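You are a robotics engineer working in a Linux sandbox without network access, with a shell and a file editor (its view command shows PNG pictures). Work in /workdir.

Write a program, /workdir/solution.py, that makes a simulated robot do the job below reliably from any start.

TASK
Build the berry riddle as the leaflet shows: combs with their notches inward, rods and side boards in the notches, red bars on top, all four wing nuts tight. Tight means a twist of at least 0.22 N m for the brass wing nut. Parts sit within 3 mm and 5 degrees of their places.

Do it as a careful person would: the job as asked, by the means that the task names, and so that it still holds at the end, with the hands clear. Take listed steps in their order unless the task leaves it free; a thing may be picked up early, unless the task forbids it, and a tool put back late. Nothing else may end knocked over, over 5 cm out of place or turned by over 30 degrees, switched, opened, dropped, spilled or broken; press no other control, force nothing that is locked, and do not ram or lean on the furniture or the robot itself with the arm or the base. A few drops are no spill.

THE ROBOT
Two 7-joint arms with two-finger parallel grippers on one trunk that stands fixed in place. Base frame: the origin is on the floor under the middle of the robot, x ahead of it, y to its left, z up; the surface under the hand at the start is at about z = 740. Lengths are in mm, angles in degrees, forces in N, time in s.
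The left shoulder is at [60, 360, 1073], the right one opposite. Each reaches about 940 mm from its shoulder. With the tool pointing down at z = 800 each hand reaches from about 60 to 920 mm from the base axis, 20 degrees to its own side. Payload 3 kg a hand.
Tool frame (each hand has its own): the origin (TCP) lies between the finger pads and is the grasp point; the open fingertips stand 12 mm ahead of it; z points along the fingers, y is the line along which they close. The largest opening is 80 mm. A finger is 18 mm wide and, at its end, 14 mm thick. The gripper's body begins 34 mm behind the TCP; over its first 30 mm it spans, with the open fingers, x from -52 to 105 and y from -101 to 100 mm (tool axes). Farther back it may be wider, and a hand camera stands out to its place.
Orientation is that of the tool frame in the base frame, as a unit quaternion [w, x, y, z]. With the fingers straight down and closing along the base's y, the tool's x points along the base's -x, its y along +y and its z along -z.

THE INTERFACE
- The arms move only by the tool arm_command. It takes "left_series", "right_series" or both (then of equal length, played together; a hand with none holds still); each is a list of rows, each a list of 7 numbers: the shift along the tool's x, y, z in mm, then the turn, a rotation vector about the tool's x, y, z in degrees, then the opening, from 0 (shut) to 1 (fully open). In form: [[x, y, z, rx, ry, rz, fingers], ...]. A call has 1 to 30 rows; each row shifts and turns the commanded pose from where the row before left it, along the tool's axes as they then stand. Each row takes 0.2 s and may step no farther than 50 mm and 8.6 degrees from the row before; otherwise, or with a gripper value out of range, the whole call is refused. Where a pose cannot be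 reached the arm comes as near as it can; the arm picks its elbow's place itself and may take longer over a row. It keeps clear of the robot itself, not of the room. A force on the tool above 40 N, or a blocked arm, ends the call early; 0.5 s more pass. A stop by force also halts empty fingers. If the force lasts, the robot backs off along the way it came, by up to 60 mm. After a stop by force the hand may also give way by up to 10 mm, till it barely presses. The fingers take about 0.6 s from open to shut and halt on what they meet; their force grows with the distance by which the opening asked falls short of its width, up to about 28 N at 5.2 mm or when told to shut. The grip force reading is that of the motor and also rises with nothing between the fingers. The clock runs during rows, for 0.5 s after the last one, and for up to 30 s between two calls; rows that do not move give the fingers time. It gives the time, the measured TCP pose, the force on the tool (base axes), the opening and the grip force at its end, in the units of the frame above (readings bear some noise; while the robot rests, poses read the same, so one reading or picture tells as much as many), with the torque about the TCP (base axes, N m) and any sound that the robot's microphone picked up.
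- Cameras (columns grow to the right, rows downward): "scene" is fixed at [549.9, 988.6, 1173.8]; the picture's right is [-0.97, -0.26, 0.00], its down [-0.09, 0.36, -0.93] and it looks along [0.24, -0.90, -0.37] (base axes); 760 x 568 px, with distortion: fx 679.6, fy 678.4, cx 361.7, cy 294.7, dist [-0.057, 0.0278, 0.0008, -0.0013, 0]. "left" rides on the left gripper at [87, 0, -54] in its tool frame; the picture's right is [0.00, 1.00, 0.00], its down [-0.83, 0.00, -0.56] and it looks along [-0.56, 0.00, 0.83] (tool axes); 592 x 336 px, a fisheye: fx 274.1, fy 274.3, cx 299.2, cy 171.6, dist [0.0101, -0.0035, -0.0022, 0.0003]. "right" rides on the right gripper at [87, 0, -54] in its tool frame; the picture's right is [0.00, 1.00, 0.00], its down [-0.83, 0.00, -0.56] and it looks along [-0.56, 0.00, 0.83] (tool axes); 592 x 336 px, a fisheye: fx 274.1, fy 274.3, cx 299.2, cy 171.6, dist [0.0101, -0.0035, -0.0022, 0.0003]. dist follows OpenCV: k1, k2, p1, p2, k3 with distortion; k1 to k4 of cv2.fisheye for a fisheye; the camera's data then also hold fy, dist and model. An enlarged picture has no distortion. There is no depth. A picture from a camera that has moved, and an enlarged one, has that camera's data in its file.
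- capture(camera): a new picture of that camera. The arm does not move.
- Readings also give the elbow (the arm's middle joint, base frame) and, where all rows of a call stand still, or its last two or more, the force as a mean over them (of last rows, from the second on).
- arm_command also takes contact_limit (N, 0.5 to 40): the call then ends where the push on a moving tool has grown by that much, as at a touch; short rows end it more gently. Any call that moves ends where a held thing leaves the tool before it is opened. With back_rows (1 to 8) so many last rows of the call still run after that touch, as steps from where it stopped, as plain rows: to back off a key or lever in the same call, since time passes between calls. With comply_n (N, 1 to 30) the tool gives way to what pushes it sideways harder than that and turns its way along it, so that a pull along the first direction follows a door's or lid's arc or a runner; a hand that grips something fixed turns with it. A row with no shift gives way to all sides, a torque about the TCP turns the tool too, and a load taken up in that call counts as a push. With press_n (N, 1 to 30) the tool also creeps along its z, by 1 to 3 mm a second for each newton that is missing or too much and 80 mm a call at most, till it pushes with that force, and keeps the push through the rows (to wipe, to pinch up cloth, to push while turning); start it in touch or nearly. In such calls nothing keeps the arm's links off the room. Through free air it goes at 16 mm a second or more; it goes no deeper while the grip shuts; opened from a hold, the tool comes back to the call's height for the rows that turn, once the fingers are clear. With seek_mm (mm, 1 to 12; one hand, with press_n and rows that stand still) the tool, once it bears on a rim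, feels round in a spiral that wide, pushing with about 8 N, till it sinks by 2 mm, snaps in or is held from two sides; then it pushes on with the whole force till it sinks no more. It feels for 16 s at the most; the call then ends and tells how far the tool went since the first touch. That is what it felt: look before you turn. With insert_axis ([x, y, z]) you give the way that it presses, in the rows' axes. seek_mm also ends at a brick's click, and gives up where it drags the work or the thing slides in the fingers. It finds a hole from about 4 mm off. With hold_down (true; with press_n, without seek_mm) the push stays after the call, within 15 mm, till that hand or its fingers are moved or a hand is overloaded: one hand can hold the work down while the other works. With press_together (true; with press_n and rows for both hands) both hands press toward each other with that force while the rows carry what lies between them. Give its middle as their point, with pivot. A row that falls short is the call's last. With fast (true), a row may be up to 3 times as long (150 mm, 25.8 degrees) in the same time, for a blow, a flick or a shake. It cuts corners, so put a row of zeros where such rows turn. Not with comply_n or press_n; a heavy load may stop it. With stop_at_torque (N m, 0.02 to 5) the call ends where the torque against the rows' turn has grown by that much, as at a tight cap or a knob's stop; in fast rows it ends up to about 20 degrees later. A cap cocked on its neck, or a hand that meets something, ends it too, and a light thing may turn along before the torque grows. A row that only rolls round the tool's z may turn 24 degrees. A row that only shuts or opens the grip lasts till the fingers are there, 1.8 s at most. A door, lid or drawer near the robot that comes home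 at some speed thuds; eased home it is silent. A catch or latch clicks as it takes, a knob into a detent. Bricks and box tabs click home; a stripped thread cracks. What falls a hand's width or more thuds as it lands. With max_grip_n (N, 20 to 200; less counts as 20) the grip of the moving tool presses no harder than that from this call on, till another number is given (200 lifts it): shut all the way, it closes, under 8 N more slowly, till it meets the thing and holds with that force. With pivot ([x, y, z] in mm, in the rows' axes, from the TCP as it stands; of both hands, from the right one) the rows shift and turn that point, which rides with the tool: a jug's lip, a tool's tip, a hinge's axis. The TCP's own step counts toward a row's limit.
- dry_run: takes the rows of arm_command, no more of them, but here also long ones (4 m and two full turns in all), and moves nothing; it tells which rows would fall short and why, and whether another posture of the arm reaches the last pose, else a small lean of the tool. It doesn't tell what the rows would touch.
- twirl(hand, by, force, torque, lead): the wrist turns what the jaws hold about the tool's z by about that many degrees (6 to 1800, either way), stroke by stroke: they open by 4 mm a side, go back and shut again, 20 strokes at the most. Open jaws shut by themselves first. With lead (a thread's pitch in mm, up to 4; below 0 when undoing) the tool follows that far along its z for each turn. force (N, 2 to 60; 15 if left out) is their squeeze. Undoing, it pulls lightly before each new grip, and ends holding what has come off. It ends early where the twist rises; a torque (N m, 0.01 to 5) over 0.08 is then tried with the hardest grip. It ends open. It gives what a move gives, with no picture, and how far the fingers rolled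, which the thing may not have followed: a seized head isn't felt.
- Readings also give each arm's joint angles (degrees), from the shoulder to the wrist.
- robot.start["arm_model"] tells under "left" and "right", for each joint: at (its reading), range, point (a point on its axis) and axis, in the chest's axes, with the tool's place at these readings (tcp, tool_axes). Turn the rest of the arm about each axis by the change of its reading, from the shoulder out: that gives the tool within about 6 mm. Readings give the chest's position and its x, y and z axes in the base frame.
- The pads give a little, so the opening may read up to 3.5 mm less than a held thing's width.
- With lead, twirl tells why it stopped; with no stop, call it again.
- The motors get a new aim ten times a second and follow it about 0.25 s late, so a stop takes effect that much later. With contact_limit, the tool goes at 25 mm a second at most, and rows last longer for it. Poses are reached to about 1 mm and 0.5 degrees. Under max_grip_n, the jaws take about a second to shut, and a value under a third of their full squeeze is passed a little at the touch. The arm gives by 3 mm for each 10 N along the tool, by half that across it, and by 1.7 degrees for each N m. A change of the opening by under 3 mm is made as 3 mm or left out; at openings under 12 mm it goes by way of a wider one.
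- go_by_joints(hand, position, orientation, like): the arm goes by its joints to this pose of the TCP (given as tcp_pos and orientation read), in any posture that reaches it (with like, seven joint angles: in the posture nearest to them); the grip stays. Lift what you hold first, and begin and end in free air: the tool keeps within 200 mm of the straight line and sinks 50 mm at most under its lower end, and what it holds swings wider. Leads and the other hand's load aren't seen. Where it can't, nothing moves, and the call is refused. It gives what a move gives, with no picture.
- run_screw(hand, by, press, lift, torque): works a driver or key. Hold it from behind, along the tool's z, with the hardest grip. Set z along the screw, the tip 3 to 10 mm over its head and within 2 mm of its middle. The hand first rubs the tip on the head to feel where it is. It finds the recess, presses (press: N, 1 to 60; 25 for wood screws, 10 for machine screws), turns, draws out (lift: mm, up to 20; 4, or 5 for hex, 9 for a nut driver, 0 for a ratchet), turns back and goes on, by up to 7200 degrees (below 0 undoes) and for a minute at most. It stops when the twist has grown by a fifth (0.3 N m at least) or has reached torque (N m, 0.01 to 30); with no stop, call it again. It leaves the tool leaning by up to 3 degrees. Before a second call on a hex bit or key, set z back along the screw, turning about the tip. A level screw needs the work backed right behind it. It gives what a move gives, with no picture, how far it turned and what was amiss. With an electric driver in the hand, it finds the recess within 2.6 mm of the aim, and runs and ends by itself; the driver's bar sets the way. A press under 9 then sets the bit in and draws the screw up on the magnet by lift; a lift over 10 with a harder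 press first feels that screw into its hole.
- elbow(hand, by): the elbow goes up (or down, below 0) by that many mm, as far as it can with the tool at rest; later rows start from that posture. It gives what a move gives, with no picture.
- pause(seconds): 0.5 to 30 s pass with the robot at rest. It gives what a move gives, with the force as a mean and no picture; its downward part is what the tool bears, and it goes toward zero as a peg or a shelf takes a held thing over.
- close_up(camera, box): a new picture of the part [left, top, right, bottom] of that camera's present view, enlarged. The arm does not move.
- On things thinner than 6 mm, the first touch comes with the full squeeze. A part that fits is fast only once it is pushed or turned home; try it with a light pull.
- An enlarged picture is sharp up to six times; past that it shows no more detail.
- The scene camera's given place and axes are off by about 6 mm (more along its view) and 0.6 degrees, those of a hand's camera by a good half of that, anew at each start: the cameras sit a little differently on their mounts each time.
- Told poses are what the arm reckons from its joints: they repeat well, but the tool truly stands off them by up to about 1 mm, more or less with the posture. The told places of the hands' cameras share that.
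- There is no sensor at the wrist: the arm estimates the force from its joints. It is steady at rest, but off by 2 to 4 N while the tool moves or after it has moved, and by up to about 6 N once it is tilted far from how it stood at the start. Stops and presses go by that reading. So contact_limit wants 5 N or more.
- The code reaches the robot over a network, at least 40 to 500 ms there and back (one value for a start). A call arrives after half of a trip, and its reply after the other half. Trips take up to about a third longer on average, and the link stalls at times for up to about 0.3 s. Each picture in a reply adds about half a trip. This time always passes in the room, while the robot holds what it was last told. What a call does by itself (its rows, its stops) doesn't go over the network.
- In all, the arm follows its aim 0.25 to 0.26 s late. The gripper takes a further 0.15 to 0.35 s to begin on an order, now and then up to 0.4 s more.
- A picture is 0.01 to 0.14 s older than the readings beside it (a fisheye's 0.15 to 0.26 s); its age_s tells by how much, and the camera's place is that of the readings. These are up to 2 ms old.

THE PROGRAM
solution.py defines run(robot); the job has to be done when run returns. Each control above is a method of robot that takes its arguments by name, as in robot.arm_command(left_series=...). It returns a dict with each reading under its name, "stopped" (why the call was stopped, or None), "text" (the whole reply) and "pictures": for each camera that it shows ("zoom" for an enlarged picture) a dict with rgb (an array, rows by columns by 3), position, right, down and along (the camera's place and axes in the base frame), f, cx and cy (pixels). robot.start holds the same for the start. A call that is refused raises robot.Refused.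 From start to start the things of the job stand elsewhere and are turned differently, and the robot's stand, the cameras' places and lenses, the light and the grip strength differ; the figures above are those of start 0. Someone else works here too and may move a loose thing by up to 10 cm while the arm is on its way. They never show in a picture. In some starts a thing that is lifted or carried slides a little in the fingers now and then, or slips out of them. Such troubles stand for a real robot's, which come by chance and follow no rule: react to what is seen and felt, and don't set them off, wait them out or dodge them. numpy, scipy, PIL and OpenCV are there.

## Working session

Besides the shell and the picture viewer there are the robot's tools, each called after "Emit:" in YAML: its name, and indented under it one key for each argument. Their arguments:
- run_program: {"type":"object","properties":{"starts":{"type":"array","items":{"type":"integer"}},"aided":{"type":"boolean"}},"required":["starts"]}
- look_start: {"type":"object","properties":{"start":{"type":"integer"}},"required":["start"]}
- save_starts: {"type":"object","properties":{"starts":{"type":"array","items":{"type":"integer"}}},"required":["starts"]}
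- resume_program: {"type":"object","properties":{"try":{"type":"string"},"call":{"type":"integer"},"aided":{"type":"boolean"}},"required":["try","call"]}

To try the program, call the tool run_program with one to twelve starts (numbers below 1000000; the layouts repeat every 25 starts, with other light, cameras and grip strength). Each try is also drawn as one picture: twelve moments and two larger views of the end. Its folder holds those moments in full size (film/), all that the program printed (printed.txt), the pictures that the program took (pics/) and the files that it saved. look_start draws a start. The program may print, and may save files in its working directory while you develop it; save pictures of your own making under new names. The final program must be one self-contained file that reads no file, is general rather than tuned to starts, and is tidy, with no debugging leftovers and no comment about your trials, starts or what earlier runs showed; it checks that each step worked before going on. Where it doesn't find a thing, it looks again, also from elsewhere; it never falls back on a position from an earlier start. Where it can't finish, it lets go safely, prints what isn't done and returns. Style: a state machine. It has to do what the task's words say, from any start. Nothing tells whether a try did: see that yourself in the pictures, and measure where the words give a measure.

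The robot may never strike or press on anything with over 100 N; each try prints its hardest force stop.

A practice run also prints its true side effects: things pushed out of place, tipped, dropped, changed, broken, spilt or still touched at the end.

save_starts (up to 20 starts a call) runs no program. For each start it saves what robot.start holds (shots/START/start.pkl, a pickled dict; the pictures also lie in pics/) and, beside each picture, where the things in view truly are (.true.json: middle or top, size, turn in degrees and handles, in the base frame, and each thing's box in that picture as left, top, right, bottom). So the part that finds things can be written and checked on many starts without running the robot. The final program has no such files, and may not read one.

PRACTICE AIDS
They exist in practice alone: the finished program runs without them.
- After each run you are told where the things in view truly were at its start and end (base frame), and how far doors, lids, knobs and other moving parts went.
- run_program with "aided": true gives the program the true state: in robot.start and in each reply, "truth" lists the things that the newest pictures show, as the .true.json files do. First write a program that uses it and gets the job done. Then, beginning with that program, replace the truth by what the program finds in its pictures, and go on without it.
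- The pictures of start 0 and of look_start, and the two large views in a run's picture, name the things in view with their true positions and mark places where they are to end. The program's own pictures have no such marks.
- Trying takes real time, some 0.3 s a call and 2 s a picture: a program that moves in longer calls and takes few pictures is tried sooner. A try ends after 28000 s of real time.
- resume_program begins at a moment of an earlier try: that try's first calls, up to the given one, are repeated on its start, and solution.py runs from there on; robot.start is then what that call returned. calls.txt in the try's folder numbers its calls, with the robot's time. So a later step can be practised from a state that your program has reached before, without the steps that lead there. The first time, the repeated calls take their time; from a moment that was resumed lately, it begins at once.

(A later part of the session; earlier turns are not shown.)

```bash
cd /workdir; wc -l src/*.py; ls runs
```

```text
   13 src/00_head.py
  112 src/10_geometry.py
  199 src/20_shapes.py
  236 src/30_vision.py
  189 src/40_survey.py
  190 src/50_arm.py
  318 src/60_plan.py
  541 src/70_states.py
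 1798 total
003_start3
004_start3
005_start3
006_start3
007_start3
008_start3
009_start3
010_start3
011_start3
012_start0
012_start12
012_start13
012_start16
012_start4
013_start3
014_start0
014_start3
015_start0
016_start0
017_start0
018_start0
```

```bash
cd /workdir; cat src/00_head.py src/10_geometry.py src/20_shapes.py
```

```text
"""Builds the berry riddle."""
import dataclasses
import enum
import functools
import itertools
import math

import cv2
import numpy as np
from scipy import ndimage
from scipy.spatial.transform import Rotation


# ---------------------------------------------------------------- geometry

X, Y, Z = np.eye(3)


def frame(position=(0, 0, 0), turn=None):
    """A rigid pose as a 4 x 4 matrix."""
    pose = np.eye(4)
    pose[:3, 3] = position
    if turn is not None:
        pose[:3, :3] = turn
    return pose


def rotation(vector):
    """The matrix of a rotation vector in degrees."""
    return cv2.Rodrigues(np.radians(np.array(vector, float)))[0]


def rotation_vector(turn):
    return Rotation.from_matrix(turn[:3, :3]).as_rotvec(degrees=True)


def shift(x=0.0, y=0.0, z=0.0):
    return frame((x, y, z))


def spin(x=0.0, y=0.0, z=0.0):
    return frame(turn=rotation((x, y, z)))


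def offset(six):
    """A pose from three shifts and a rotation vector."""
    return frame(six[:3], rotation(six[3:]))


def difference(a, b):
    """Shift and rotation vector that lead from pose a to pose b, in the axes of a."""
    step = inverse(a) @ b
    return np.r_[step[:3, 3], rotation_vector(step)]


def inverse(pose):
    return frame(-pose[:3, :3].T @ pose[:3, 3], pose[:3, :3].T)


def apply(pose, points):
    return np.asarray(points, float) @ pose[:3, :3].T + pose[:3, 3]


def flat_pose(x, y, z, yaw):
    return frame((x, y, z), rotation((0, 0, yaw)))


def yaw_of(pose):
    return math.degrees(math.atan2(pose[1, 0], pose[0, 0]))


def tilt_of(pose):
    return math.degrees(math.acos(np.clip(pose[2, 2], -1, 1)))


def wrap(angle, period=360.0):
    return (angle + period / 2) % period - period / 2


def unit(vector):
    vector = np.asarray(vector, float)
    return vector / np.maximum(np.linalg.norm(vector, axis=-1, keepdims=True), 1e-9)


def distance(a, b):
    """Distance between the origins of two poses."""
    return float(np.linalg.norm(a[:3, 3] - b[:3, 3]))


def box(x0, x1, y0, y1, z0, z1):
    return np.array([[min(x0, x1), min(y0, y1), min(z0, z1)], [max(x0, x1), max(y0, y1), max(z0, z1)]], float)


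def corners(boxes):
    """The eight corners of a box, or of each of several."""
    boxes = np.reshape(boxes, (-1, 2, 3))
    return np.concatenate([boxes[:, ends, [0, 1, 2]] for ends in itertools.product((0, 1), repeat=3)])


def skin(boxes, spacing):
    """Points on the outer faces of a set of boxes."""
    points = []
    for low, high in boxes:
        lines = [np.linspace(a, b, 1 + math.ceil((b - a) / spacing)) for a, b in zip(low, high)]
        points.append(np.stack(np.meshgrid(*lines), -1).reshape(-1, 3))
    points = np.unique(np.concatenate(points).round(2), axis=0)
    return points[box_distance(points, boxes) > -0.1]


def rays_blocked(eye, points, boxes):
    """Which of the sight lines from the eye to the points pass through a box."""
    step = points - eye
    step = 1 / np.where(np.abs(step) < 1e-9, 1e-9, step)[:, None]
    low, high = (boxes[:, 0] - eye) * step, (boxes[:, 1] - eye) * step
    enter, leave = np.minimum(low, high).max(2), np.maximum(low, high).min(2)
    return ((enter < leave) & (enter < 1) & (leave > 0)).any(1)


def box_distance(points, boxes):
    """Distance from each point to the nearest box, below zero inside one."""
    x, y, z = (np.maximum(boxes[:, 0, i, None] - points[:, i], points[:, i] - boxes[:, 1, i, None]) for i in range(3))
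    outside = np.sqrt(np.maximum(x, 0) ** 2 + np.maximum(y, 0) ** 2 + np.maximum(z, 0) ** 2)
    return (outside + np.minimum(np.maximum(np.maximum(x, y), z), 0)).min(0)


# ---------------------------------------------------------------- the parts
# Each part's frame lies in the middle of its underside (a rod's on its axis), x along it, z up.

TABLE_Z, RACK_HEIGHT = 740.0, 12.0
BASE_TOP, STUD_TOP = 32.0, 90.0
STUD_X, STUD_Y, STUD_RADIUS = 118.0, 83.0, 3.0
STUD_PLACES = [(STUD_X * s, STUD_Y * t) for s in (-1, 1) for t in (-1, 1)]
COMB_HEIGHT, BAR_HEIGHT, HOLE_RADIUS = 20.0, 26.0, 4.0
NOTCH_FLOOR, NOTCH_BACK = 8.0, -6.0
ROD_NOTCHES = [17.0 * i for i in range(-3, 4)]
BOARD_NOTCHES = [-66.0, 66.0]
ROD_NOTCH_HALF, BOARD_NOTCH_HALF = 6.5, 4.5
ROD_HALF, ROD_RADIUS = 123.5, 6.0
BOARD_HEIGHT, TENON_HEIGHT = 38.0, 12.0
HUB_RADIUS, HUB_HEIGHT, BORE_RADIUS = 8.25, 10.0, 3.3


class Shape:
    """The edges that a camera sees of a part, and the boxes that fill it."""

    def __init__(self, name, colour, spacing, creases=True):
        self.name, self.colour, self.spacing, self.creases = name, colour, spacing, creases
        self.edges = np.zeros((0, 4, 3))   # point, tangent and the normals of the two faces
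        self.rounds = np.zeros((0, 7))     # point on a cylinder's axis, the axis, the radius
        self.boxes = np.zeros((0, 2, 3))
        self.cores = np.zeros((0, 2, 3))   # what hides the part's own edges

    def skin(self):
        return skin(self.boxes, 6.0)

    def along(self, a, b):
        a, b = np.array(a, float), np.array(b, float)
        count = max(2, round(np.linalg.norm(b - a) / self.spacing))
        return a + np.outer((np.arange(count) + 1) / (count + 1), b - a), unit(b - a)

    def add_edges(self, *columns):
        self.edges = np.concatenate([self.edges, np.stack(np.broadcast_arrays(*columns), axis=1)])

    def line(self, a, b, face, other_face):
        self.add_edges(*self.along(a, b), unit(face), unit(other_face))

    def ring(self, centre, face, radius, inner=False, count=28):
        angle = np.linspace(0, 2 * np.pi, count, endpoint=False)
        u = unit(np.cross(face, Y + 0.1 * X))
        out = np.outer(np.cos(angle), u) + np.outer(np.sin(angle), np.cross(face, u))
        self.add_edges(centre + radius * out, np.cross(face, out), face, face if inner else out)

    def cylinder(self, a, b, radius):
        points, axis = self.along(a, b)
        self.rounds = np.concatenate([self.rounds, [[*p, *axis, radius] for p in points]])

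    def solid(self, block, core=None):
        self.boxes = np.concatenate([self.boxes, [block]])
        core = block + [[0.35], [-0.35]] if core is None else core
        self.cores = np.concatenate([self.cores, [core]])

    def block_edges(self, block, skip=()):
        """The twelve edges of a box, but for those between the pairs of faces in skip."""
        for i, j, k in ((0, 1, 2), (0, 2, 1), (1, 2, 0)):
            for side_i in (0, 1):
                for side_j in (0, 1):
                    if "-+"[side_i] + "xyz"[i] + "-+"[side_j] + "xyz"[j] in skip:
                        continue
                    ends = block.copy()
                    ends[:, i], ends[:, j] = block[side_i, i], block[side_j, j]
                    self.line(*ends, np.eye(3)[i] * (2 * side_i - 1), np.eye(3)[j] * (2 * side_j - 1))

    def outline(self, eye):
        """Points and tangents of the edges that face the eye, and for those on the outline the way out."""
        points, tangents, face, other = self.edges.transpose(1, 0, 2)
        sight = unit(eye - points)
        a, b = (face * sight).sum(1), (other * sight).sum(1)
        outward = (face + other) * (np.minimum(a, b) < 0)[:, None]
        keep = np.maximum(a, b) > 0.08 if self.creases else a * b < 0
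        found = [(points[keep], tangents[keep], outward[keep])]
        centres, axes, radius = self.rounds[:, :3], self.rounds[:, 3:6], self.rounds[:, 6:]
        to_eye = eye - centres
        to_eye -= axes * (to_eye * axes).sum(1, keepdims=True)
        cos = np.minimum(radius / np.maximum(np.linalg.norm(to_eye, axis=1, keepdims=True), 1e-6), 1)
        for side in (-1, 1):
            out = unit(to_eye) * cos + side * np.cross(axes, unit(to_eye)) * np.sqrt(1 - cos ** 2)
            keep = cos[:, 0] < 0.7
            found.append(((centres + radius * out)[keep], axes[keep], out[keep]))
        points, tangents, outward = (np.concatenate(column) for column in zip(*found))
        seen = ~rays_blocked(eye, points, self.cores)
        return points[seen], tangents[seen], outward[seen]


def make_studs(places, name="stud", colour=None, spacing=0.7):
    shape = Shape(name, colour, spacing)
    for x, y in places:
        shape.cylinder((x, y, BASE_TOP + 2), (x, y, STUD_TOP - 1), STUD_RADIUS)
        shape.ring((x, y, STUD_TOP), Z, 2.0, inner=True)
        shape.solid(box(x - 3, x + 3, y - 3, y + 3, BASE_TOP, STUD_TOP),
                    box(x - 1.8, x + 1.8, y - 1.8, y + 1.8, BASE_TOP, STUD_TOP - 1.5))
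    return shape


def make_base():
    shape = make_studs(STUD_PLACES, "base", "wood", 3.0)
    shape.block_edges(box(-130, 130, -96, 96, 4, BASE_TOP))
    for s in (-1, 1):
        shape.solid(box(106 * s, 130 * s, -96, 96, 0, BASE_TOP))
        shape.solid(box(-107, 107, 82 * s, 96 * s, 0, BASE_TOP))
        shape.line((106 * s, -82, BASE_TOP), (106 * s, 82, BASE_TOP), Z, -s * X)
        shape.line((-106, 82 * s, BASE_TOP), (106, 82 * s, BASE_TOP), Z, -s * Y)
    shape.solid(box(-128, 128, -94, 94, 0, 3))
    return shape


def make_bar():
    shape = Shape("bar", "red", 2.0)
    shape.solid(box(-96, 96, -12, 12, 0, BAR_HEIGHT))
    shape.block_edges(shape.boxes[0])
    for s in (-1, 1):
        shape.ring((STUD_Y * s, 0, BAR_HEIGHT), Z, HOLE_RADIUS, inner=True)
    return shape


def make_comb():
    """The notches open toward +y."""
    shape = Shape("comb", "brown", 2.0)
    top = COMB_HEIGHT
    shape.block_edges(box(-96, 96, -12, 12, 0, top), skip=("+y+z",))
    shape.solid(box(-96, 96, -12, 12, 0, NOTCH_FLOOR))
    shape.solid(box(-96, 96, -12, NOTCH_BACK, 0, top))
    notches = sorted([(x - ROD_NOTCH_HALF, x + ROD_NOTCH_HALF) for x in ROD_NOTCHES]
                     + [(x - BOARD_NOTCH_HALF, x + BOARD_NOTCH_HALF) for x in BOARD_NOTCHES])
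    for a, b in notches:
        shape.line((a, NOTCH_BACK, top), (b, NOTCH_BACK, top), Z, Y)
        shape.line((a, 12, NOTCH_FLOOR), (b, 12, NOTCH_FLOOR), Z, Y)
        shape.line((a, NOTCH_BACK, top), (a, 12, top), Z, X)
        shape.line((b, NOTCH_BACK, top), (b, 12, top), Z, -X)
    for a, b in np.reshape([-96, *np.ravel(notches), 96], (-1, 2)):
        shape.solid(box(a, b, -12, 12, 0, top))
        shape.line((a, 12, top), (b, 12, top), Z, Y)
    for s in (-1, 1):
        shape.ring((STUD_Y * s, 0, top), Z, HOLE_RADIUS, inner=True)
    return shape


def make_rod():
    shape = Shape("rod", "wood", 1.5, creases=False)
    shape.cylinder((1 - ROD_HALF, 0, 0), (ROD_HALF - 1, 0, 0), ROD_RADIUS)
    shape.solid(box(-ROD_HALF, ROD_HALF, -6, 6, -6, 6), box(-123, 123, -3.8, 3.8, -3.8, 3.8))
    for s in (-1, 1):
        shape.ring((ROD_HALF * s, 0, 0), s * X, ROD_RADIUS - 1.2, count=56)
    return shape


def make_board():
    shape = Shape("board", "wood", 1.5)
    profile = [(ROD_HALF, 0), (ROD_HALF, TENON_HEIGHT), (105.25, TENON_HEIGHT), (105.25, BOARD_HEIGHT)]
    profile += [(-x, z) for x, z in profile[::-1]]
    corners = np.array([(x, 0, z) for x, z in profile], float)
    faces = [unit(np.cross(Y, b - a)) for a, b in zip(corners, np.roll(corners, -1, 0))]
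    for i, face in enumerate(faces):
        for s in (-1, 1):
            shape.line(corners[i] + 4 * s * Y, corners[(i + 1) % len(corners)] + 4 * s * Y, face, s * Y)
        if np.cross(faces[i - 1], face) @ Y < -0.5:
            for _ in range(3):
                shape.line(corners[i] - 4 * Y, corners[i] + 4 * Y, faces[i - 1], face)
    shape.solid(box(-ROD_HALF, ROD_HALF, -4, 4, 0, TENON_HEIGHT))
    shape.solid(box(-105.25, 105.25, -4, 4, 0, BOARD_HEIGHT))
    return shape


def make_nut():
    shape = Shape("nut", "brass", 1.0)
    shape.ring((0, 0, HUB_HEIGHT), Z, HUB_RADIUS)
    shape.ring((0, 0, HUB_HEIGHT), Z, BORE_RADIUS, inner=True)
    shape.ring((0, 0, 0), -Z, HUB_RADIUS)
    shape.cylinder((0, 0, 0), (0, 0, HUB_HEIGHT), HUB_RADIUS)
    shape.solid(box(-8.2, 8.2, -8.2, 8.2, 0, HUB_HEIGHT), box(-5.6, 5.6, -5.6, 5.6, 0.3, HUB_HEIGHT - 0.3))
    for s in (-1, 1):
        wing = [(9, 3), (17.6, 13), (17.9, 16), (16.6, 19), (14, 20), (11, 20), (8.5, 18.5), (6, 11)]
        for (xa, za), (xb, zb) in zip(wing, wing[1:]):
            for t in (-1, 1):
                shape.line((xa * s, 1.8 * t, za), (xb * s, 1.8 * t, zb), ((zb - za) * s, 0, xa - xb), t * Y)
        shape.solid(box(6 * s, 18 * s, -2, 2, 3, 20), box(9 * s, 16 * s, -1.6, 1.6, 12, 18.3))
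        shape.solid(box(6 * s, 12 * s, -2, 2, 3, 12), box(7 * s, 11.5 * s, -1.6, 1.6, 6.6, 12))
    return shape


def finger_boxes(gap):
    """In the tool's frame."""
    blocks = np.array([box(-9, 9, 0, 14.2, -7, 12.2), box(-9, 9, 6, 17.5, -11, -7), box(-9, 9, 8, 20.5, -15, -11),
                       box(-11, 11, 11, 27, -34, -15)]) + gap / 2 * Y
    return np.concatenate([blocks, blocks[:, ::-1] * -Y + blocks * (X + Z)])


# The gripper's body and the camera, in the tool's frame.
HAND = np.array([box(-23, 23, -101, 101, -62, -34), box(-35, 35, -103, 103, -140, -62), box(-52, -20, -18, 18, -95, -46),
                 box(30, 72, -6, 6, -95, -58), box(68, 106, -14, 14, -82, -36)])
BASE, BAR, COMB, ROD, BOARD, NUT = make_base(), make_bar(), make_comb(), make_rod(), make_board(), make_nut()
STUD, STUDS = make_studs([(0, 0)]), make_studs(STUD_PLACES, "studs")
```

```bash
cd /workdir; cat src/30_vision.py src/40_survey.py
```

```text
# ---------------------------------------------------------------- fitting shapes to pictures

TABLE_TINT = np.array([-2.8, -11.0])


class View:
    """An enlarged (pinhole) picture, with the correction of its camera's told place."""

    def __init__(self, picture, corrections, hand, screens=()):
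        u, _, vt = np.linalg.svd(np.c_[picture["right"], picture["down"], picture["along"]])
        self.told = frame(picture["position"], u @ vt)
        self.corrections, self.hand, self.screens = corrections, hand, list(screens)
        self.f, self.centre = picture["f"], np.array([picture["cx"], picture["cy"]]) - 0.5
        self.rgb = np.ascontiguousarray(picture["rgb"], np.uint8)
        self.size = np.array(self.rgb.shape[1::-1])
        self.lab = cv2.cvtColor(cv2.GaussianBlur(self.rgb.astype(np.float32) / 255, (0, 0), 0.7), cv2.COLOR_RGB2Lab)

    @property
    def pose(self):
        return self.told @ self.corrections[self.hand]

    def colours(self):
        """The pixels of each of the colours on the table, balanced by the table's own blue."""
        light, tint = self.lab[..., 0], self.lab[..., 1:]
        blue = (tint[..., 0] < 3) & (tint[..., 1] < 1) & (light > 15)
        if blue.mean() > 0.1:
            cast = np.median(tint[blue], axis=0) - TABLE_TINT
            tint = tint - cast * np.minimum(light / np.median(light[blue]), 1)[..., None] * 0.8
        a, b = tint[..., 0], tint[..., 1]
        hue, chroma = np.degrees(np.arctan2(b, a)), np.hypot(a, b)
        return {"table": (b < -1.5) & (a < 5),
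                "brass": (b > 3) & (hue > 60),
                "wood": (hue > 66) & (hue < 112) & (chroma > 15),
                "brown": (hue > 20) & (hue < 75) & (a > 1.5) & (chroma < 28) & (light < 58),
                "red": (np.abs(hue) < 43) & (a > 20),
                "white": (chroma < 20) & (b > 0) & (light > 55)}

    def project(self, points, camera=None):
        """Pixels and depths of points."""
        local = apply(inverse(self.pose if camera is None else camera), points)
        depth = np.maximum(local[:, 2], 1e-3)
        return self.centre + self.f * local[:, :2] / depth[:, None], local[:, 2]

    def sees(self, points, others=(), border=4):
        pixels, depth = self.project(points)
        seen = (depth > 12) & ((pixels > border) & (pixels < self.size - 1 - border)).all(1)
        for boxes, pose in [*others, *self.screens]:
            if seen.any():
                back = inverse(pose)
                eye, local = apply(back, self.pose[:3, 3]), apply(back, points[seen])
                if rays_blocked(eye, local, np.array([[boxes[:, 0].min(0), boxes[:, 1].max(0)]])).any():
                    seen[seen] = ~rays_blocked(eye, local, boxes)
        return seen


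def sample(image, pixels):
    flat = pixels.reshape(len(pixels), -1, 2).astype(np.float32)
    values = cv2.remap(image, flat, None, cv2.INTER_LINEAR, borderMode=cv2.BORDER_REPLICATE)
    return values.reshape(pixels.shape[:-1] + image.shape[2:])


class Scan:
    """How strong the picture's edges are across each visible edge point of a shape."""

    def __init__(self, view, shape, pose, others):
        self.view, self.shape = view, shape
        points, tangents, outward = shape.outline(apply(inverse(pose), view.pose[:3, 3]))
        seen = view.sees(apply(pose, points), others)
        points, tangents, outward = points[seen], tangents[seen], outward[seen]
        pixels, _ = view.project(apply(pose, points))
        along = view.project(apply(pose, points + 0.1 * tangents))[0] - pixels
        away = view.project(apply(pose, points + 0.1 * outward))[0] - pixels
        normals = unit(along)[:, ::-1] * [1, -1]
        normals *= np.where((normals * away).sum(1) < 0, -1, 1)[:, None]
        cells = np.c_[pixels // 2.5, np.round(np.abs(normals[:, 0]) * 2)]
        keep = np.unique(cells, axis=0, return_index=True)[1] if len(cells) else np.zeros(0, int)
        rim = keep[outward[keep].any(1)]
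        if len(rim):  # A crease that runs right beside the outline cannot be told from it.
            apart = pixels[keep, None] - pixels[rim]
            beside = ((np.abs((apart * normals[rim]).sum(2)) < 3) & (np.linalg.norm(apart, axis=2) < 25)
                      & (np.abs(normals[keep] @ normals[rim].T) > 0.99))
            keep = keep[outward[keep].any(1) | ~beside.any(1)]
        self.points, self.pixels, self.normals = points[keep], pixels[keep], normals[keep]
        self.on_outline = outward[keep].any(1)

    def moved(self, pose, camera=None):
        """How far each point lies across its edge, in pixels, with the shape at this pose."""
        return ((self.view.project(apply(pose, self.points), camera)[0] - self.pixels) * self.normals).sum(1)

    def slopes(self, pose):
        return np.stack([(self.moved(pose @ offset(step)) - self.moved(pose)) / 0.02 for step in 0.02 * np.eye(6)], 1)

    def strengths(self, reach):
        """Colour change at each whole pixel from -reach to reach across the edges."""
        across = np.arange(-reach - 1, reach + 2)[None, :, None, None] * self.normals[:, None, None]
        along = np.array([-1.5, 0, 1.5])[None, None, :, None] * (self.normals[:, ::-1] * [1, -1])[:, None, None]
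        colours = sample(self.view.lab, self.pixels[:, None, None] + across + along).mean(2)
        return np.linalg.norm((colours[:, 2:] - colours[:, :-2]) * [0.6, 1, 1], axis=2)

    def trust(self, reach):
        """An edge of the outline counts for little unless the part's colour lies within it."""
        if self.shape in (BASE, STUD, STUDS):
            return np.ones((len(self.pixels), 2 * reach + 1), np.float32)
        within = self.pixels[:, None] + (np.arange(-reach, reach + 1) - 2.0)[None, :, None] * self.normals[:, None]
        share = sample(self.view.colours[self.shape.colour].view(np.uint8) * 255, within) / 255
        return np.where(self.on_outline[:, None], 0.25 + 0.75 * share, 1.0).astype(np.float32)

    def peaks(self, reach):
        """The place and the weight of the likeliest edge within reach of each point."""
        strength = self.strengths(reach + 1)
        left, middle, right = strength[:, :-2], strength[:, 1:-1], strength[:, 2:]
        place = np.arange(-reach, reach + 1) + 0.5 * (right - left) / np.maximum(2 * middle - left - right, 1e-3)
        clear = ((middle >= left) & (middle > right) & (middle > 1.5)) * middle ** 2 / (middle ** 2 + 25) * self.trust(reach)
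        best = np.argmax(clear * np.sqrt(middle) * np.exp(-np.clip(place / reach, -9, 9) ** 2), axis=1)
        rows = np.arange(len(best))
        return np.clip(place[rows, best], -reach - 1, reach + 1), clear[rows, best]


@dataclasses.dataclass
class Fit:
    pose: np.ndarray
    support: float = 0.0   # the share of the visible edge points that the pictures bear out
    points: int = 0        # and their number


def scans_of(views, shape, pose, others):
    return [scan for scan in (Scan(view, shape, pose, others) for view in views) if len(scan.points)]


def search(views, shape, pose, reach, others=()):
    """The pose within reach (mm and degrees, in the shape's axes) whose edges lie best on the pictures'."""
    scans = scans_of(views, shape, pose, others)
    if not scans:
        return pose
    slopes = [scan.slopes(pose) * reach for scan in scans]
    half = int(np.clip(np.percentile(np.abs(np.concatenate(slopes)).sum(1), 90), 5, 70))
    strength = np.concatenate([scan.strengths(half) for scan in scans])
    strength *= strength >= ndimage.maximum_filter1d(strength, 3, axis=1)
    strength = strength ** 2 / (strength ** 2 + 64) * np.concatenate([scan.trust(half) for scan in scans])
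    slopes, random = np.concatenate(slopes), np.random.default_rng(0)
    # The few points that tell of some direction (the ends of a rod, say) count for more.
    weights = (slopes @ np.linalg.inv(slopes.T @ slopes + 100 * np.eye(6)) * slopes).sum(1)
    weights = np.minimum(weights / max(weights.mean(), 1e-9), 12) + 0.5
    chance = np.minimum(300 * weights / weights.sum(), 1)
    thin = random.random(len(chance)) < chance
    strength, slopes, weights = strength[thin], slopes[thin].astype(np.float32), (weights / chance)[thin]
    rows, weights = np.arange(len(slopes), dtype=np.int32) * (2 * half + 1), np.float32(weights / weights.sum())
    trials = random.uniform(-1, 1, (2500, 6))
    trials[0] = 0
    for width in (0.12, 0.06, 0.03, 0.015):
        blur = np.maximum(0.9, 0.7 * width * np.linalg.norm(slopes, axis=1))[:, None]
        score = strength.copy()
        for step in range(1, min(half, int(2 * np.percentile(blur, 90)) + 1) + 1):
            fade = np.exp(-0.5 * (step / blur) ** 2)
            score[:, step:] = np.maximum(score[:, step:], strength[:, :-step] * fade)
            score[:, :-step] = np.maximum(score[:, :-step], strength[:, step:] * fade)
        score[:, [0, -1]] = score.mean(1, keepdims=True)
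        places = np.clip(trials.astype(np.float32) @ slopes.T + half + 0.5, 0, 2 * half).astype(np.int32)
        total = score.ravel()[places + rows] @ weights - 0.004 * (trials ** 2 * (np.array(reach) > 0)).sum(1)
        best = trials[np.argsort(-total)[:30]]
        leaps = np.repeat(best[:5], 100, 0)
        leaps[np.arange(500), random.integers(0, 6, 500) * (np.arange(500) % 2)] = random.uniform(-1, 1, 500)
        trials = np.concatenate([best, leaps, np.repeat(best, 30, 0) + random.normal(0, width, (900, 6))])
    return pose @ offset(best[0] * reach)


def robust(misses, scale):
    return 1 / (1 + (misses / scale) ** 2) ** 2


def refine(views, shape, pose, prior, sigma, others=()):
    """Least squares on the nearest edges; sigma tells how far the pose may stray from the prior.

    A seventh unknown takes up the fraction of a pixel by which blur widens or narrows the outline.
    """
    stiffness = 1 / np.maximum(np.r_[sigma, 0.5], 1e-4) ** 2
    result = Fit(pose)
    for reach, scale in ((4, 2.5), (3, 1.5), (2, 1.0)):
        scans = scans_of(views, shape, pose, others)
        if not scans:
            return Fit(pose)
        slopes = np.concatenate([np.c_[scan.slopes(pose), scan.on_outline] for scan in scans])
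        places, weights = (np.concatenate(column) for column in zip(*(scan.peaks(reach) for scan in scans)))
        strayed, step = np.r_[-difference(pose, prior), 0], np.zeros(7)
        for _ in range(5):
            weighted = slopes.T * weights * robust(places - slopes @ step, scale)
            step = np.linalg.solve(weighted @ slopes + np.diag(stiffness), weighted @ places - stiffness * strayed)
        pose = pose @ offset(step[:6])
        hits = (np.abs(places - slopes @ step) < 1.2) & (weights > 0.2)
        result = Fit(pose, float(hits.mean()), int(hits.sum()))
    return result


def fit(views, shape, guess, reach, sigma=None, others=()):
    """Refines the guess, and the best pose that a search round it gives; the better of the two."""
    reach = np.array(reach, float)
    near, far = (refine(views, shape, pose, guess, reach if sigma is None else sigma, others)
                 for pose in (guess, search(views, shape, guess, reach, others)))
    return near if near.support > far.support and near.points > 0.8 * far.points else far


def calibrate_camera(views, shape, start, fits):
    """Finds how a hand's camera truly sits, from a thing on the table seen with the hand turned several ways.

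    The unknowns are the camera's correction, the thing's place and a small error of the arm in each view.
    It gives the thing's pose and the largest of those errors.
    """
    corrections, hand = views[0].corrections, views[0].hand
    sigma = np.r_[[5] * 3, [0.7] * 3, 100, 100, 0.5, 100, ([0.25] * 3 + [0.03] * 3) * len(views)]
    values = np.r_[difference(np.eye(4), corrections[hand]), np.zeros(len(sigma) - 6)]

    def poses(values, index):
        return (shift(*values[6:9]) @ start @ spin(z=values[9]),
                views[index].told @ offset(values[10 + 6 * index:][:6]) @ offset(values[:6]))

    in_camera = [inverse(view.pose) @ found.pose for view, found in zip(views, fits)]
    for reach, scales in ((3, (30, 10, 4, 2)), (3, (2, 1.5)), (2, (1, 1))):
        scans = [Scan(view, shape, view.pose @ pose, ()) for view, pose in zip(views, in_camera)]
        peaks = [scan.peaks(reach) for scan in scans]
        for scale in scales:
            information, pull = np.diag(1 / sigma ** 2), -values / sigma ** 2
            for index, (scan, (places, weights)) in enumerate(zip(scans, peaks)):
                now = scan.moved(*poses(values, index))
                used = np.r_[:10, 10 + 6 * index + np.arange(6)]
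                slopes = np.stack([(scan.moved(*poses(values + step, index)) - now) / 0.01
                                   for step in 0.01 * np.eye(len(values))[used]], 1)
                weighted = slopes.T * weights * robust(places - now, scale)
                information[np.ix_(used, used)] += weighted @ slopes
                pull[used] += weighted @ (places - now)
            values = values + np.linalg.solve(information, pull)
        in_camera = [inverse(camera) @ pose for pose, camera in (poses(values, index) for index in range(len(views)))]
    corrections[hand] = offset(values[:6])
    return poses(values, 0)[0], np.abs(values[10:].reshape(-1, 6)[:, :3]).max()


# ---------------------------------------------------------------- finding the parts on the table

CELL = 2.0
GRID = np.stack(np.meshgrid(np.arange(440, 1100, CELL), np.arange(-760, 760, CELL), [TABLE_Z], indexing="ij"), -1)[:, :, 0]
CLUTTER_HEIGHT = 16.0

# The height of the top, and the rectangles (weight, length, width) that add up to that top and to its surround.
LOOKS = {
    BASE: (32, [(1, 258, 190), (-1, 216, 168)], [(1, 300, 232), (-1, 272, 204), (1, 190, 130)]),
    BAR: (26, [(1, 190, 22)], [(1, 222, 46), (-1, 198, 30)]),
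    COMB: (20, [(1, 190, 22)], [(1, 222, 46), (-1, 198, 30)]),
    BOARD: (26, [(1, 214, 6)], [(1, 286, 50), (-1, 254, 26)]),
    ROD: (14, [(1, 238, 6)], [(1, 282, 38), (-1, 254, 18)]),
    NUT: (12, [(1, 30, 6), (1, 14, 14)], [(1, 58, 42), (-1, 46, 26)]),
}
SEARCH_REACH = {BASE: [12, 12, 4, 0.7, 0.7, 3], BAR: [14, 10, 0, 0, 0, 3], COMB: [14, 10, 0, 0, 0, 3],
                BOARD: [20, 14, 0, 0, 0, 3], ROD: [12, 7, 7, 0, 2, 2], NUT: [6, 6, 0, 0, 0, 25]}


class Part:
    def __init__(self, shape, pose):
        self.shape, self.pose = shape, pose

    @property
    def solid(self):
        return self.shape.boxes, self.pose

    @property
    def points(self):
        return apply(self.pose, self.shape.skin)


def cells(points):
    """Where points lie on the grid."""
    index = np.round((points[..., :2] - GRID[0, 0, :2]) / CELL).astype(int)
    return tuple(np.clip(index, 0, np.array(GRID.shape[:2]) - 1).T)


def laid_level(shape, pose):
    """The pose lying level on the table, or a rod's on the rack; None where it is far from that."""
    heights = TABLE_Z + ROD_RADIUS + np.array([0, RACK_HEIGHT]) if shape is ROD else [TABLE_Z]
    z = min(heights, key=lambda height: abs(height - pose[2, 3]))
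    level = abs(pose[2, 0]) < 0.03 if shape is ROD else tilt_of(pose) < 5
    return flat_pose(*pose[:2, 3], z, yaw_of(pose)) if level and abs(z - pose[2, 3]) < 3 else None


def upright(shape, pose):
    """A rod's pose without its roll."""
    if shape is not ROD:
        return pose
    across = unit(np.cross(Z, pose[:3, 0]))
    return frame(pose[:3, 3], np.c_[pose[:3, 0], across, np.cross(pose[:3, 0], across)])


def locate(views, shape, guess, reach, others):
    """Fits a part that lies somewhere; one picture tells little of its height, so it is taken to lie level if it may."""
    found = fit(views, shape, guess, reach, others=others)
    level = laid_level(shape, found.pose)
    if level is not None:
        laid = refine(views, shape, level, level, [reach[0], reach[1], 0.03, 0, 0, reach[5]], others)
        if laid.support > found.support - 0.12:
            return laid
    return Fit(upright(shape, found.pose), found.support, found.points)


def from_above(view, image, height=0.0):
    """An image of the view, laid on the grid at a height over the table."""
    pixels, depth = view.project(GRID.reshape(-1, 3) + height * Z)
    pixels[depth < 20] = -9
    return cv2.remap(image.astype(np.float32), pixels.reshape(*GRID.shape[:2], 2).astype(np.float32), None, cv2.INTER_LINEAR)


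def cover(view, solids, margin):
    """The pixels that these solids cover."""
    mask = np.zeros(view.rgb.shape[:2], np.uint8)
    for boxes, pose in solids:
        for block in boxes:
            pixels, depth = view.project(apply(pose, corners(block + [[-margin], [margin]])))
            if depth.min() > 5:
                cv2.fillConvexPoly(mask, cv2.convexHull(np.clip(pixels, -9999, 9999).round().astype(np.int32)), 1)
    return mask > 0


def colour_share(views, colour, solid, others):
    """How much of what the views would show of a solid has a colour; None where they show too little of it."""
    hits = total = 0
    for view in views:
        boxes, pose = solid
        mask = cover(view, [(boxes[boxes[:, 1, 2] > 3], pose)], -0.5) & ~cover(view, others + view.screens, 0.5)
        hits, total = hits + view.colours[colour][mask].sum(), total + mask.sum()
    return hits / total if total > 60 else None


def hull_of_largest(mask):
    hull = np.zeros(mask.shape, np.uint8)
    labels, count = ndimage.label(mask)
    if count:
        largest = labels == 1 + np.argmax(np.bincount(labels.ravel())[1:])
        cv2.fillConvexPoly(hull, cv2.convexHull(cv2.findNonZero(largest.astype(np.uint8))), 1)
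    return hull > 0


class Survey:
    """What a set of views from above tells of the table."""

    def __init__(self, views):
        self.views = views
        self.bare = np.any([from_above(view, view.colours["table"]) > 0.5 for view in views], axis=0)
        white = np.any([from_above(view, view.colours["white"] & ~cover(view, view.screens, 4)) > 0.5 for view in views], axis=0)
        self.table = hull_of_largest(ndimage.binary_closing(ndimage.binary_opening(self.bare, iterations=2), iterations=3))
        self.inner = ndimage.binary_erosion(self.table, iterations=5)
        behind = GRID[..., 0] > GRID[self.table, 0].min() + 100
        self.leaflet = hull_of_largest(ndimage.binary_opening(white & ~self.bare & behind, iterations=2))

    def clutter(self, known):
        """The cells on which something stands that is none of the known parts: the rods' rack, say."""
        solids = [part.solid for part in known]
        strange = np.any([from_above(view, ~view.colours["table"] & ~cover(view, solids + view.screens, 3.0), CLUTTER_HEIGHT) > 0.5
                          for view in self.views], axis=0)
        strange = ndimage.binary_opening(strange & self.inner & ~self.bare & ~self.leaflet, np.ones((4, 4)))
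        return ndimage.binary_closing(strange, np.ones((13, 13)))

    def candidates(self, view, shape, known):
        """Places where one view shows a patch of the shape's size and colour, as (score, pose)."""
        height, inside, around = LOOKS[shape]
        valid = from_above(view, ~cover(view, view.screens + [part.solid for part in known], 1.0), height)
        valid *= from_above(view, np.ones(view.rgb.shape[:2]), height) > 0.99
        shown = from_above(view, view.colours[shape.colour], height) * valid * (self.table & ~self.leaflet)
        patches = ndimage.binary_opening(shown > 0.5, np.ones((3, 3))) | (shape is BOARD) & (shown > 0.5)
        area = sum(weight * length * width for weight, length, width in inside) / CELL ** 2
        if patches.sum() < 0.3 * area:
            return []
        centre, radius = cv2.minEnclosingCircle(cv2.findNonZero(patches.astype(np.uint8)))
        half, both, found = int(radius) + 20, np.dstack([shown, valid]), []
        for yaw in np.arange(0, 180, 15.0 if shape is NUT else 2.5 if shape in (ROD, BOARD) else 4.0):
            c, s = math.cos(math.radians(yaw)), math.sin(math.radians(yaw))
            turn = np.array([[s, c], [c, -s]])
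            to_grid = np.c_[turn, centre - turn @ [half, half]]
            turned = cv2.warpAffine(both, to_grid, (2 * half, 2 * half), flags=cv2.INTER_LINEAR | cv2.WARP_INVERSE_MAP)
            top, rim = (sum(weight * cv2.boxFilter(turned, -1, (int(length / CELL), int(width / CELL)), normalize=False)
                            for weight, length, width in rectangles) for rectangles in (inside, around))
            score = top[..., 0] / (0.5 * np.maximum(top[..., 1], 0.5 * area) + 0.5 * area)
            score -= (4 if shape is NUT else 1) * (rim[..., 0] + 2) / (rim[..., 1] + 2)
            for row, column in np.argwhere((score > 0.4) & (score >= cv2.dilate(score, np.ones((9, 21))))):
                j, i = to_grid @ [column, row, 1]
                z = TABLE_Z + (12 if shape is ROD else 0)
                found.append((score[row, column], flat_pose(*(GRID[0, 0, :2] + CELL * np.array([i, j])), z, yaw)))
        return found

    def match(self, shape, guess, known):
        """The shape fitted near a guess, and a score for it."""
        others = [part.solid for part in known]
        ways = (0, 180) if shape is COMB else (0,)
        best = max((locate(self.views, shape, guess @ spin(z=way), SEARCH_REACH[shape], others) for way in ways),
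                   key=lambda found: found.support)
        share = colour_share(self.views, shape.colour, (shape.cores, best.pose), others) or 0.0
        return best.support * min(1.0, share / 0.6) * self.inner[cells(best.pose[:3, 3])], best.pose

    def find(self, wanted, known):
        """Finds so many more parts of each shape, besides the known ones."""
        found = []
        for group in ((BASE,), (BAR,), (COMB,), (BOARD, ROD), (NUT,)):
            shapes = [shape for shape in group if wanted.get(shape)]
            matches = []
            for shape in shapes:
                tried = []
                places = [place for view in self.views for place in self.candidates(view, shape, known + found)]
                for _, guess in sorted(places, key=lambda place: -place[0]):
                    if len(tried) < 4 + sum(2 * wanted[s] for s in shapes) and not any(alike(guess, pose) for pose in tried):
                        tried.append(guess)
                        matches.append((*self.match(shape, guess, known + found), shape))
            for score, pose, shape in sorted(matches, key=lambda match: -match[0]):
                part = Part(shape, pose)
                if (score > 0.5 and sum(other.shape is shape for other in found) < wanted[shape]
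                        and not any(overlap(part, other) for other in known + found)):
                    found.append(part)
        return found


def alike(a, b):
    along, across = np.abs(difference(a, b)[:2])
    return along < 25 and across < 14 and (abs(wrap(yaw_of(a) - yaw_of(b), 180)) < 9 or along < 10)


def overlap(a, b):
    """Whether two parts would fill the same room."""
    if {a.shape, b.shape} <= {ROD, BOARD} and alike(a.pose, b.pose):
        return True
    return (box_distance(apply(inverse(b.pose) @ a.pose, a.shape.skin), b.shape.boxes) < -2.5).mean() > 0.04
```

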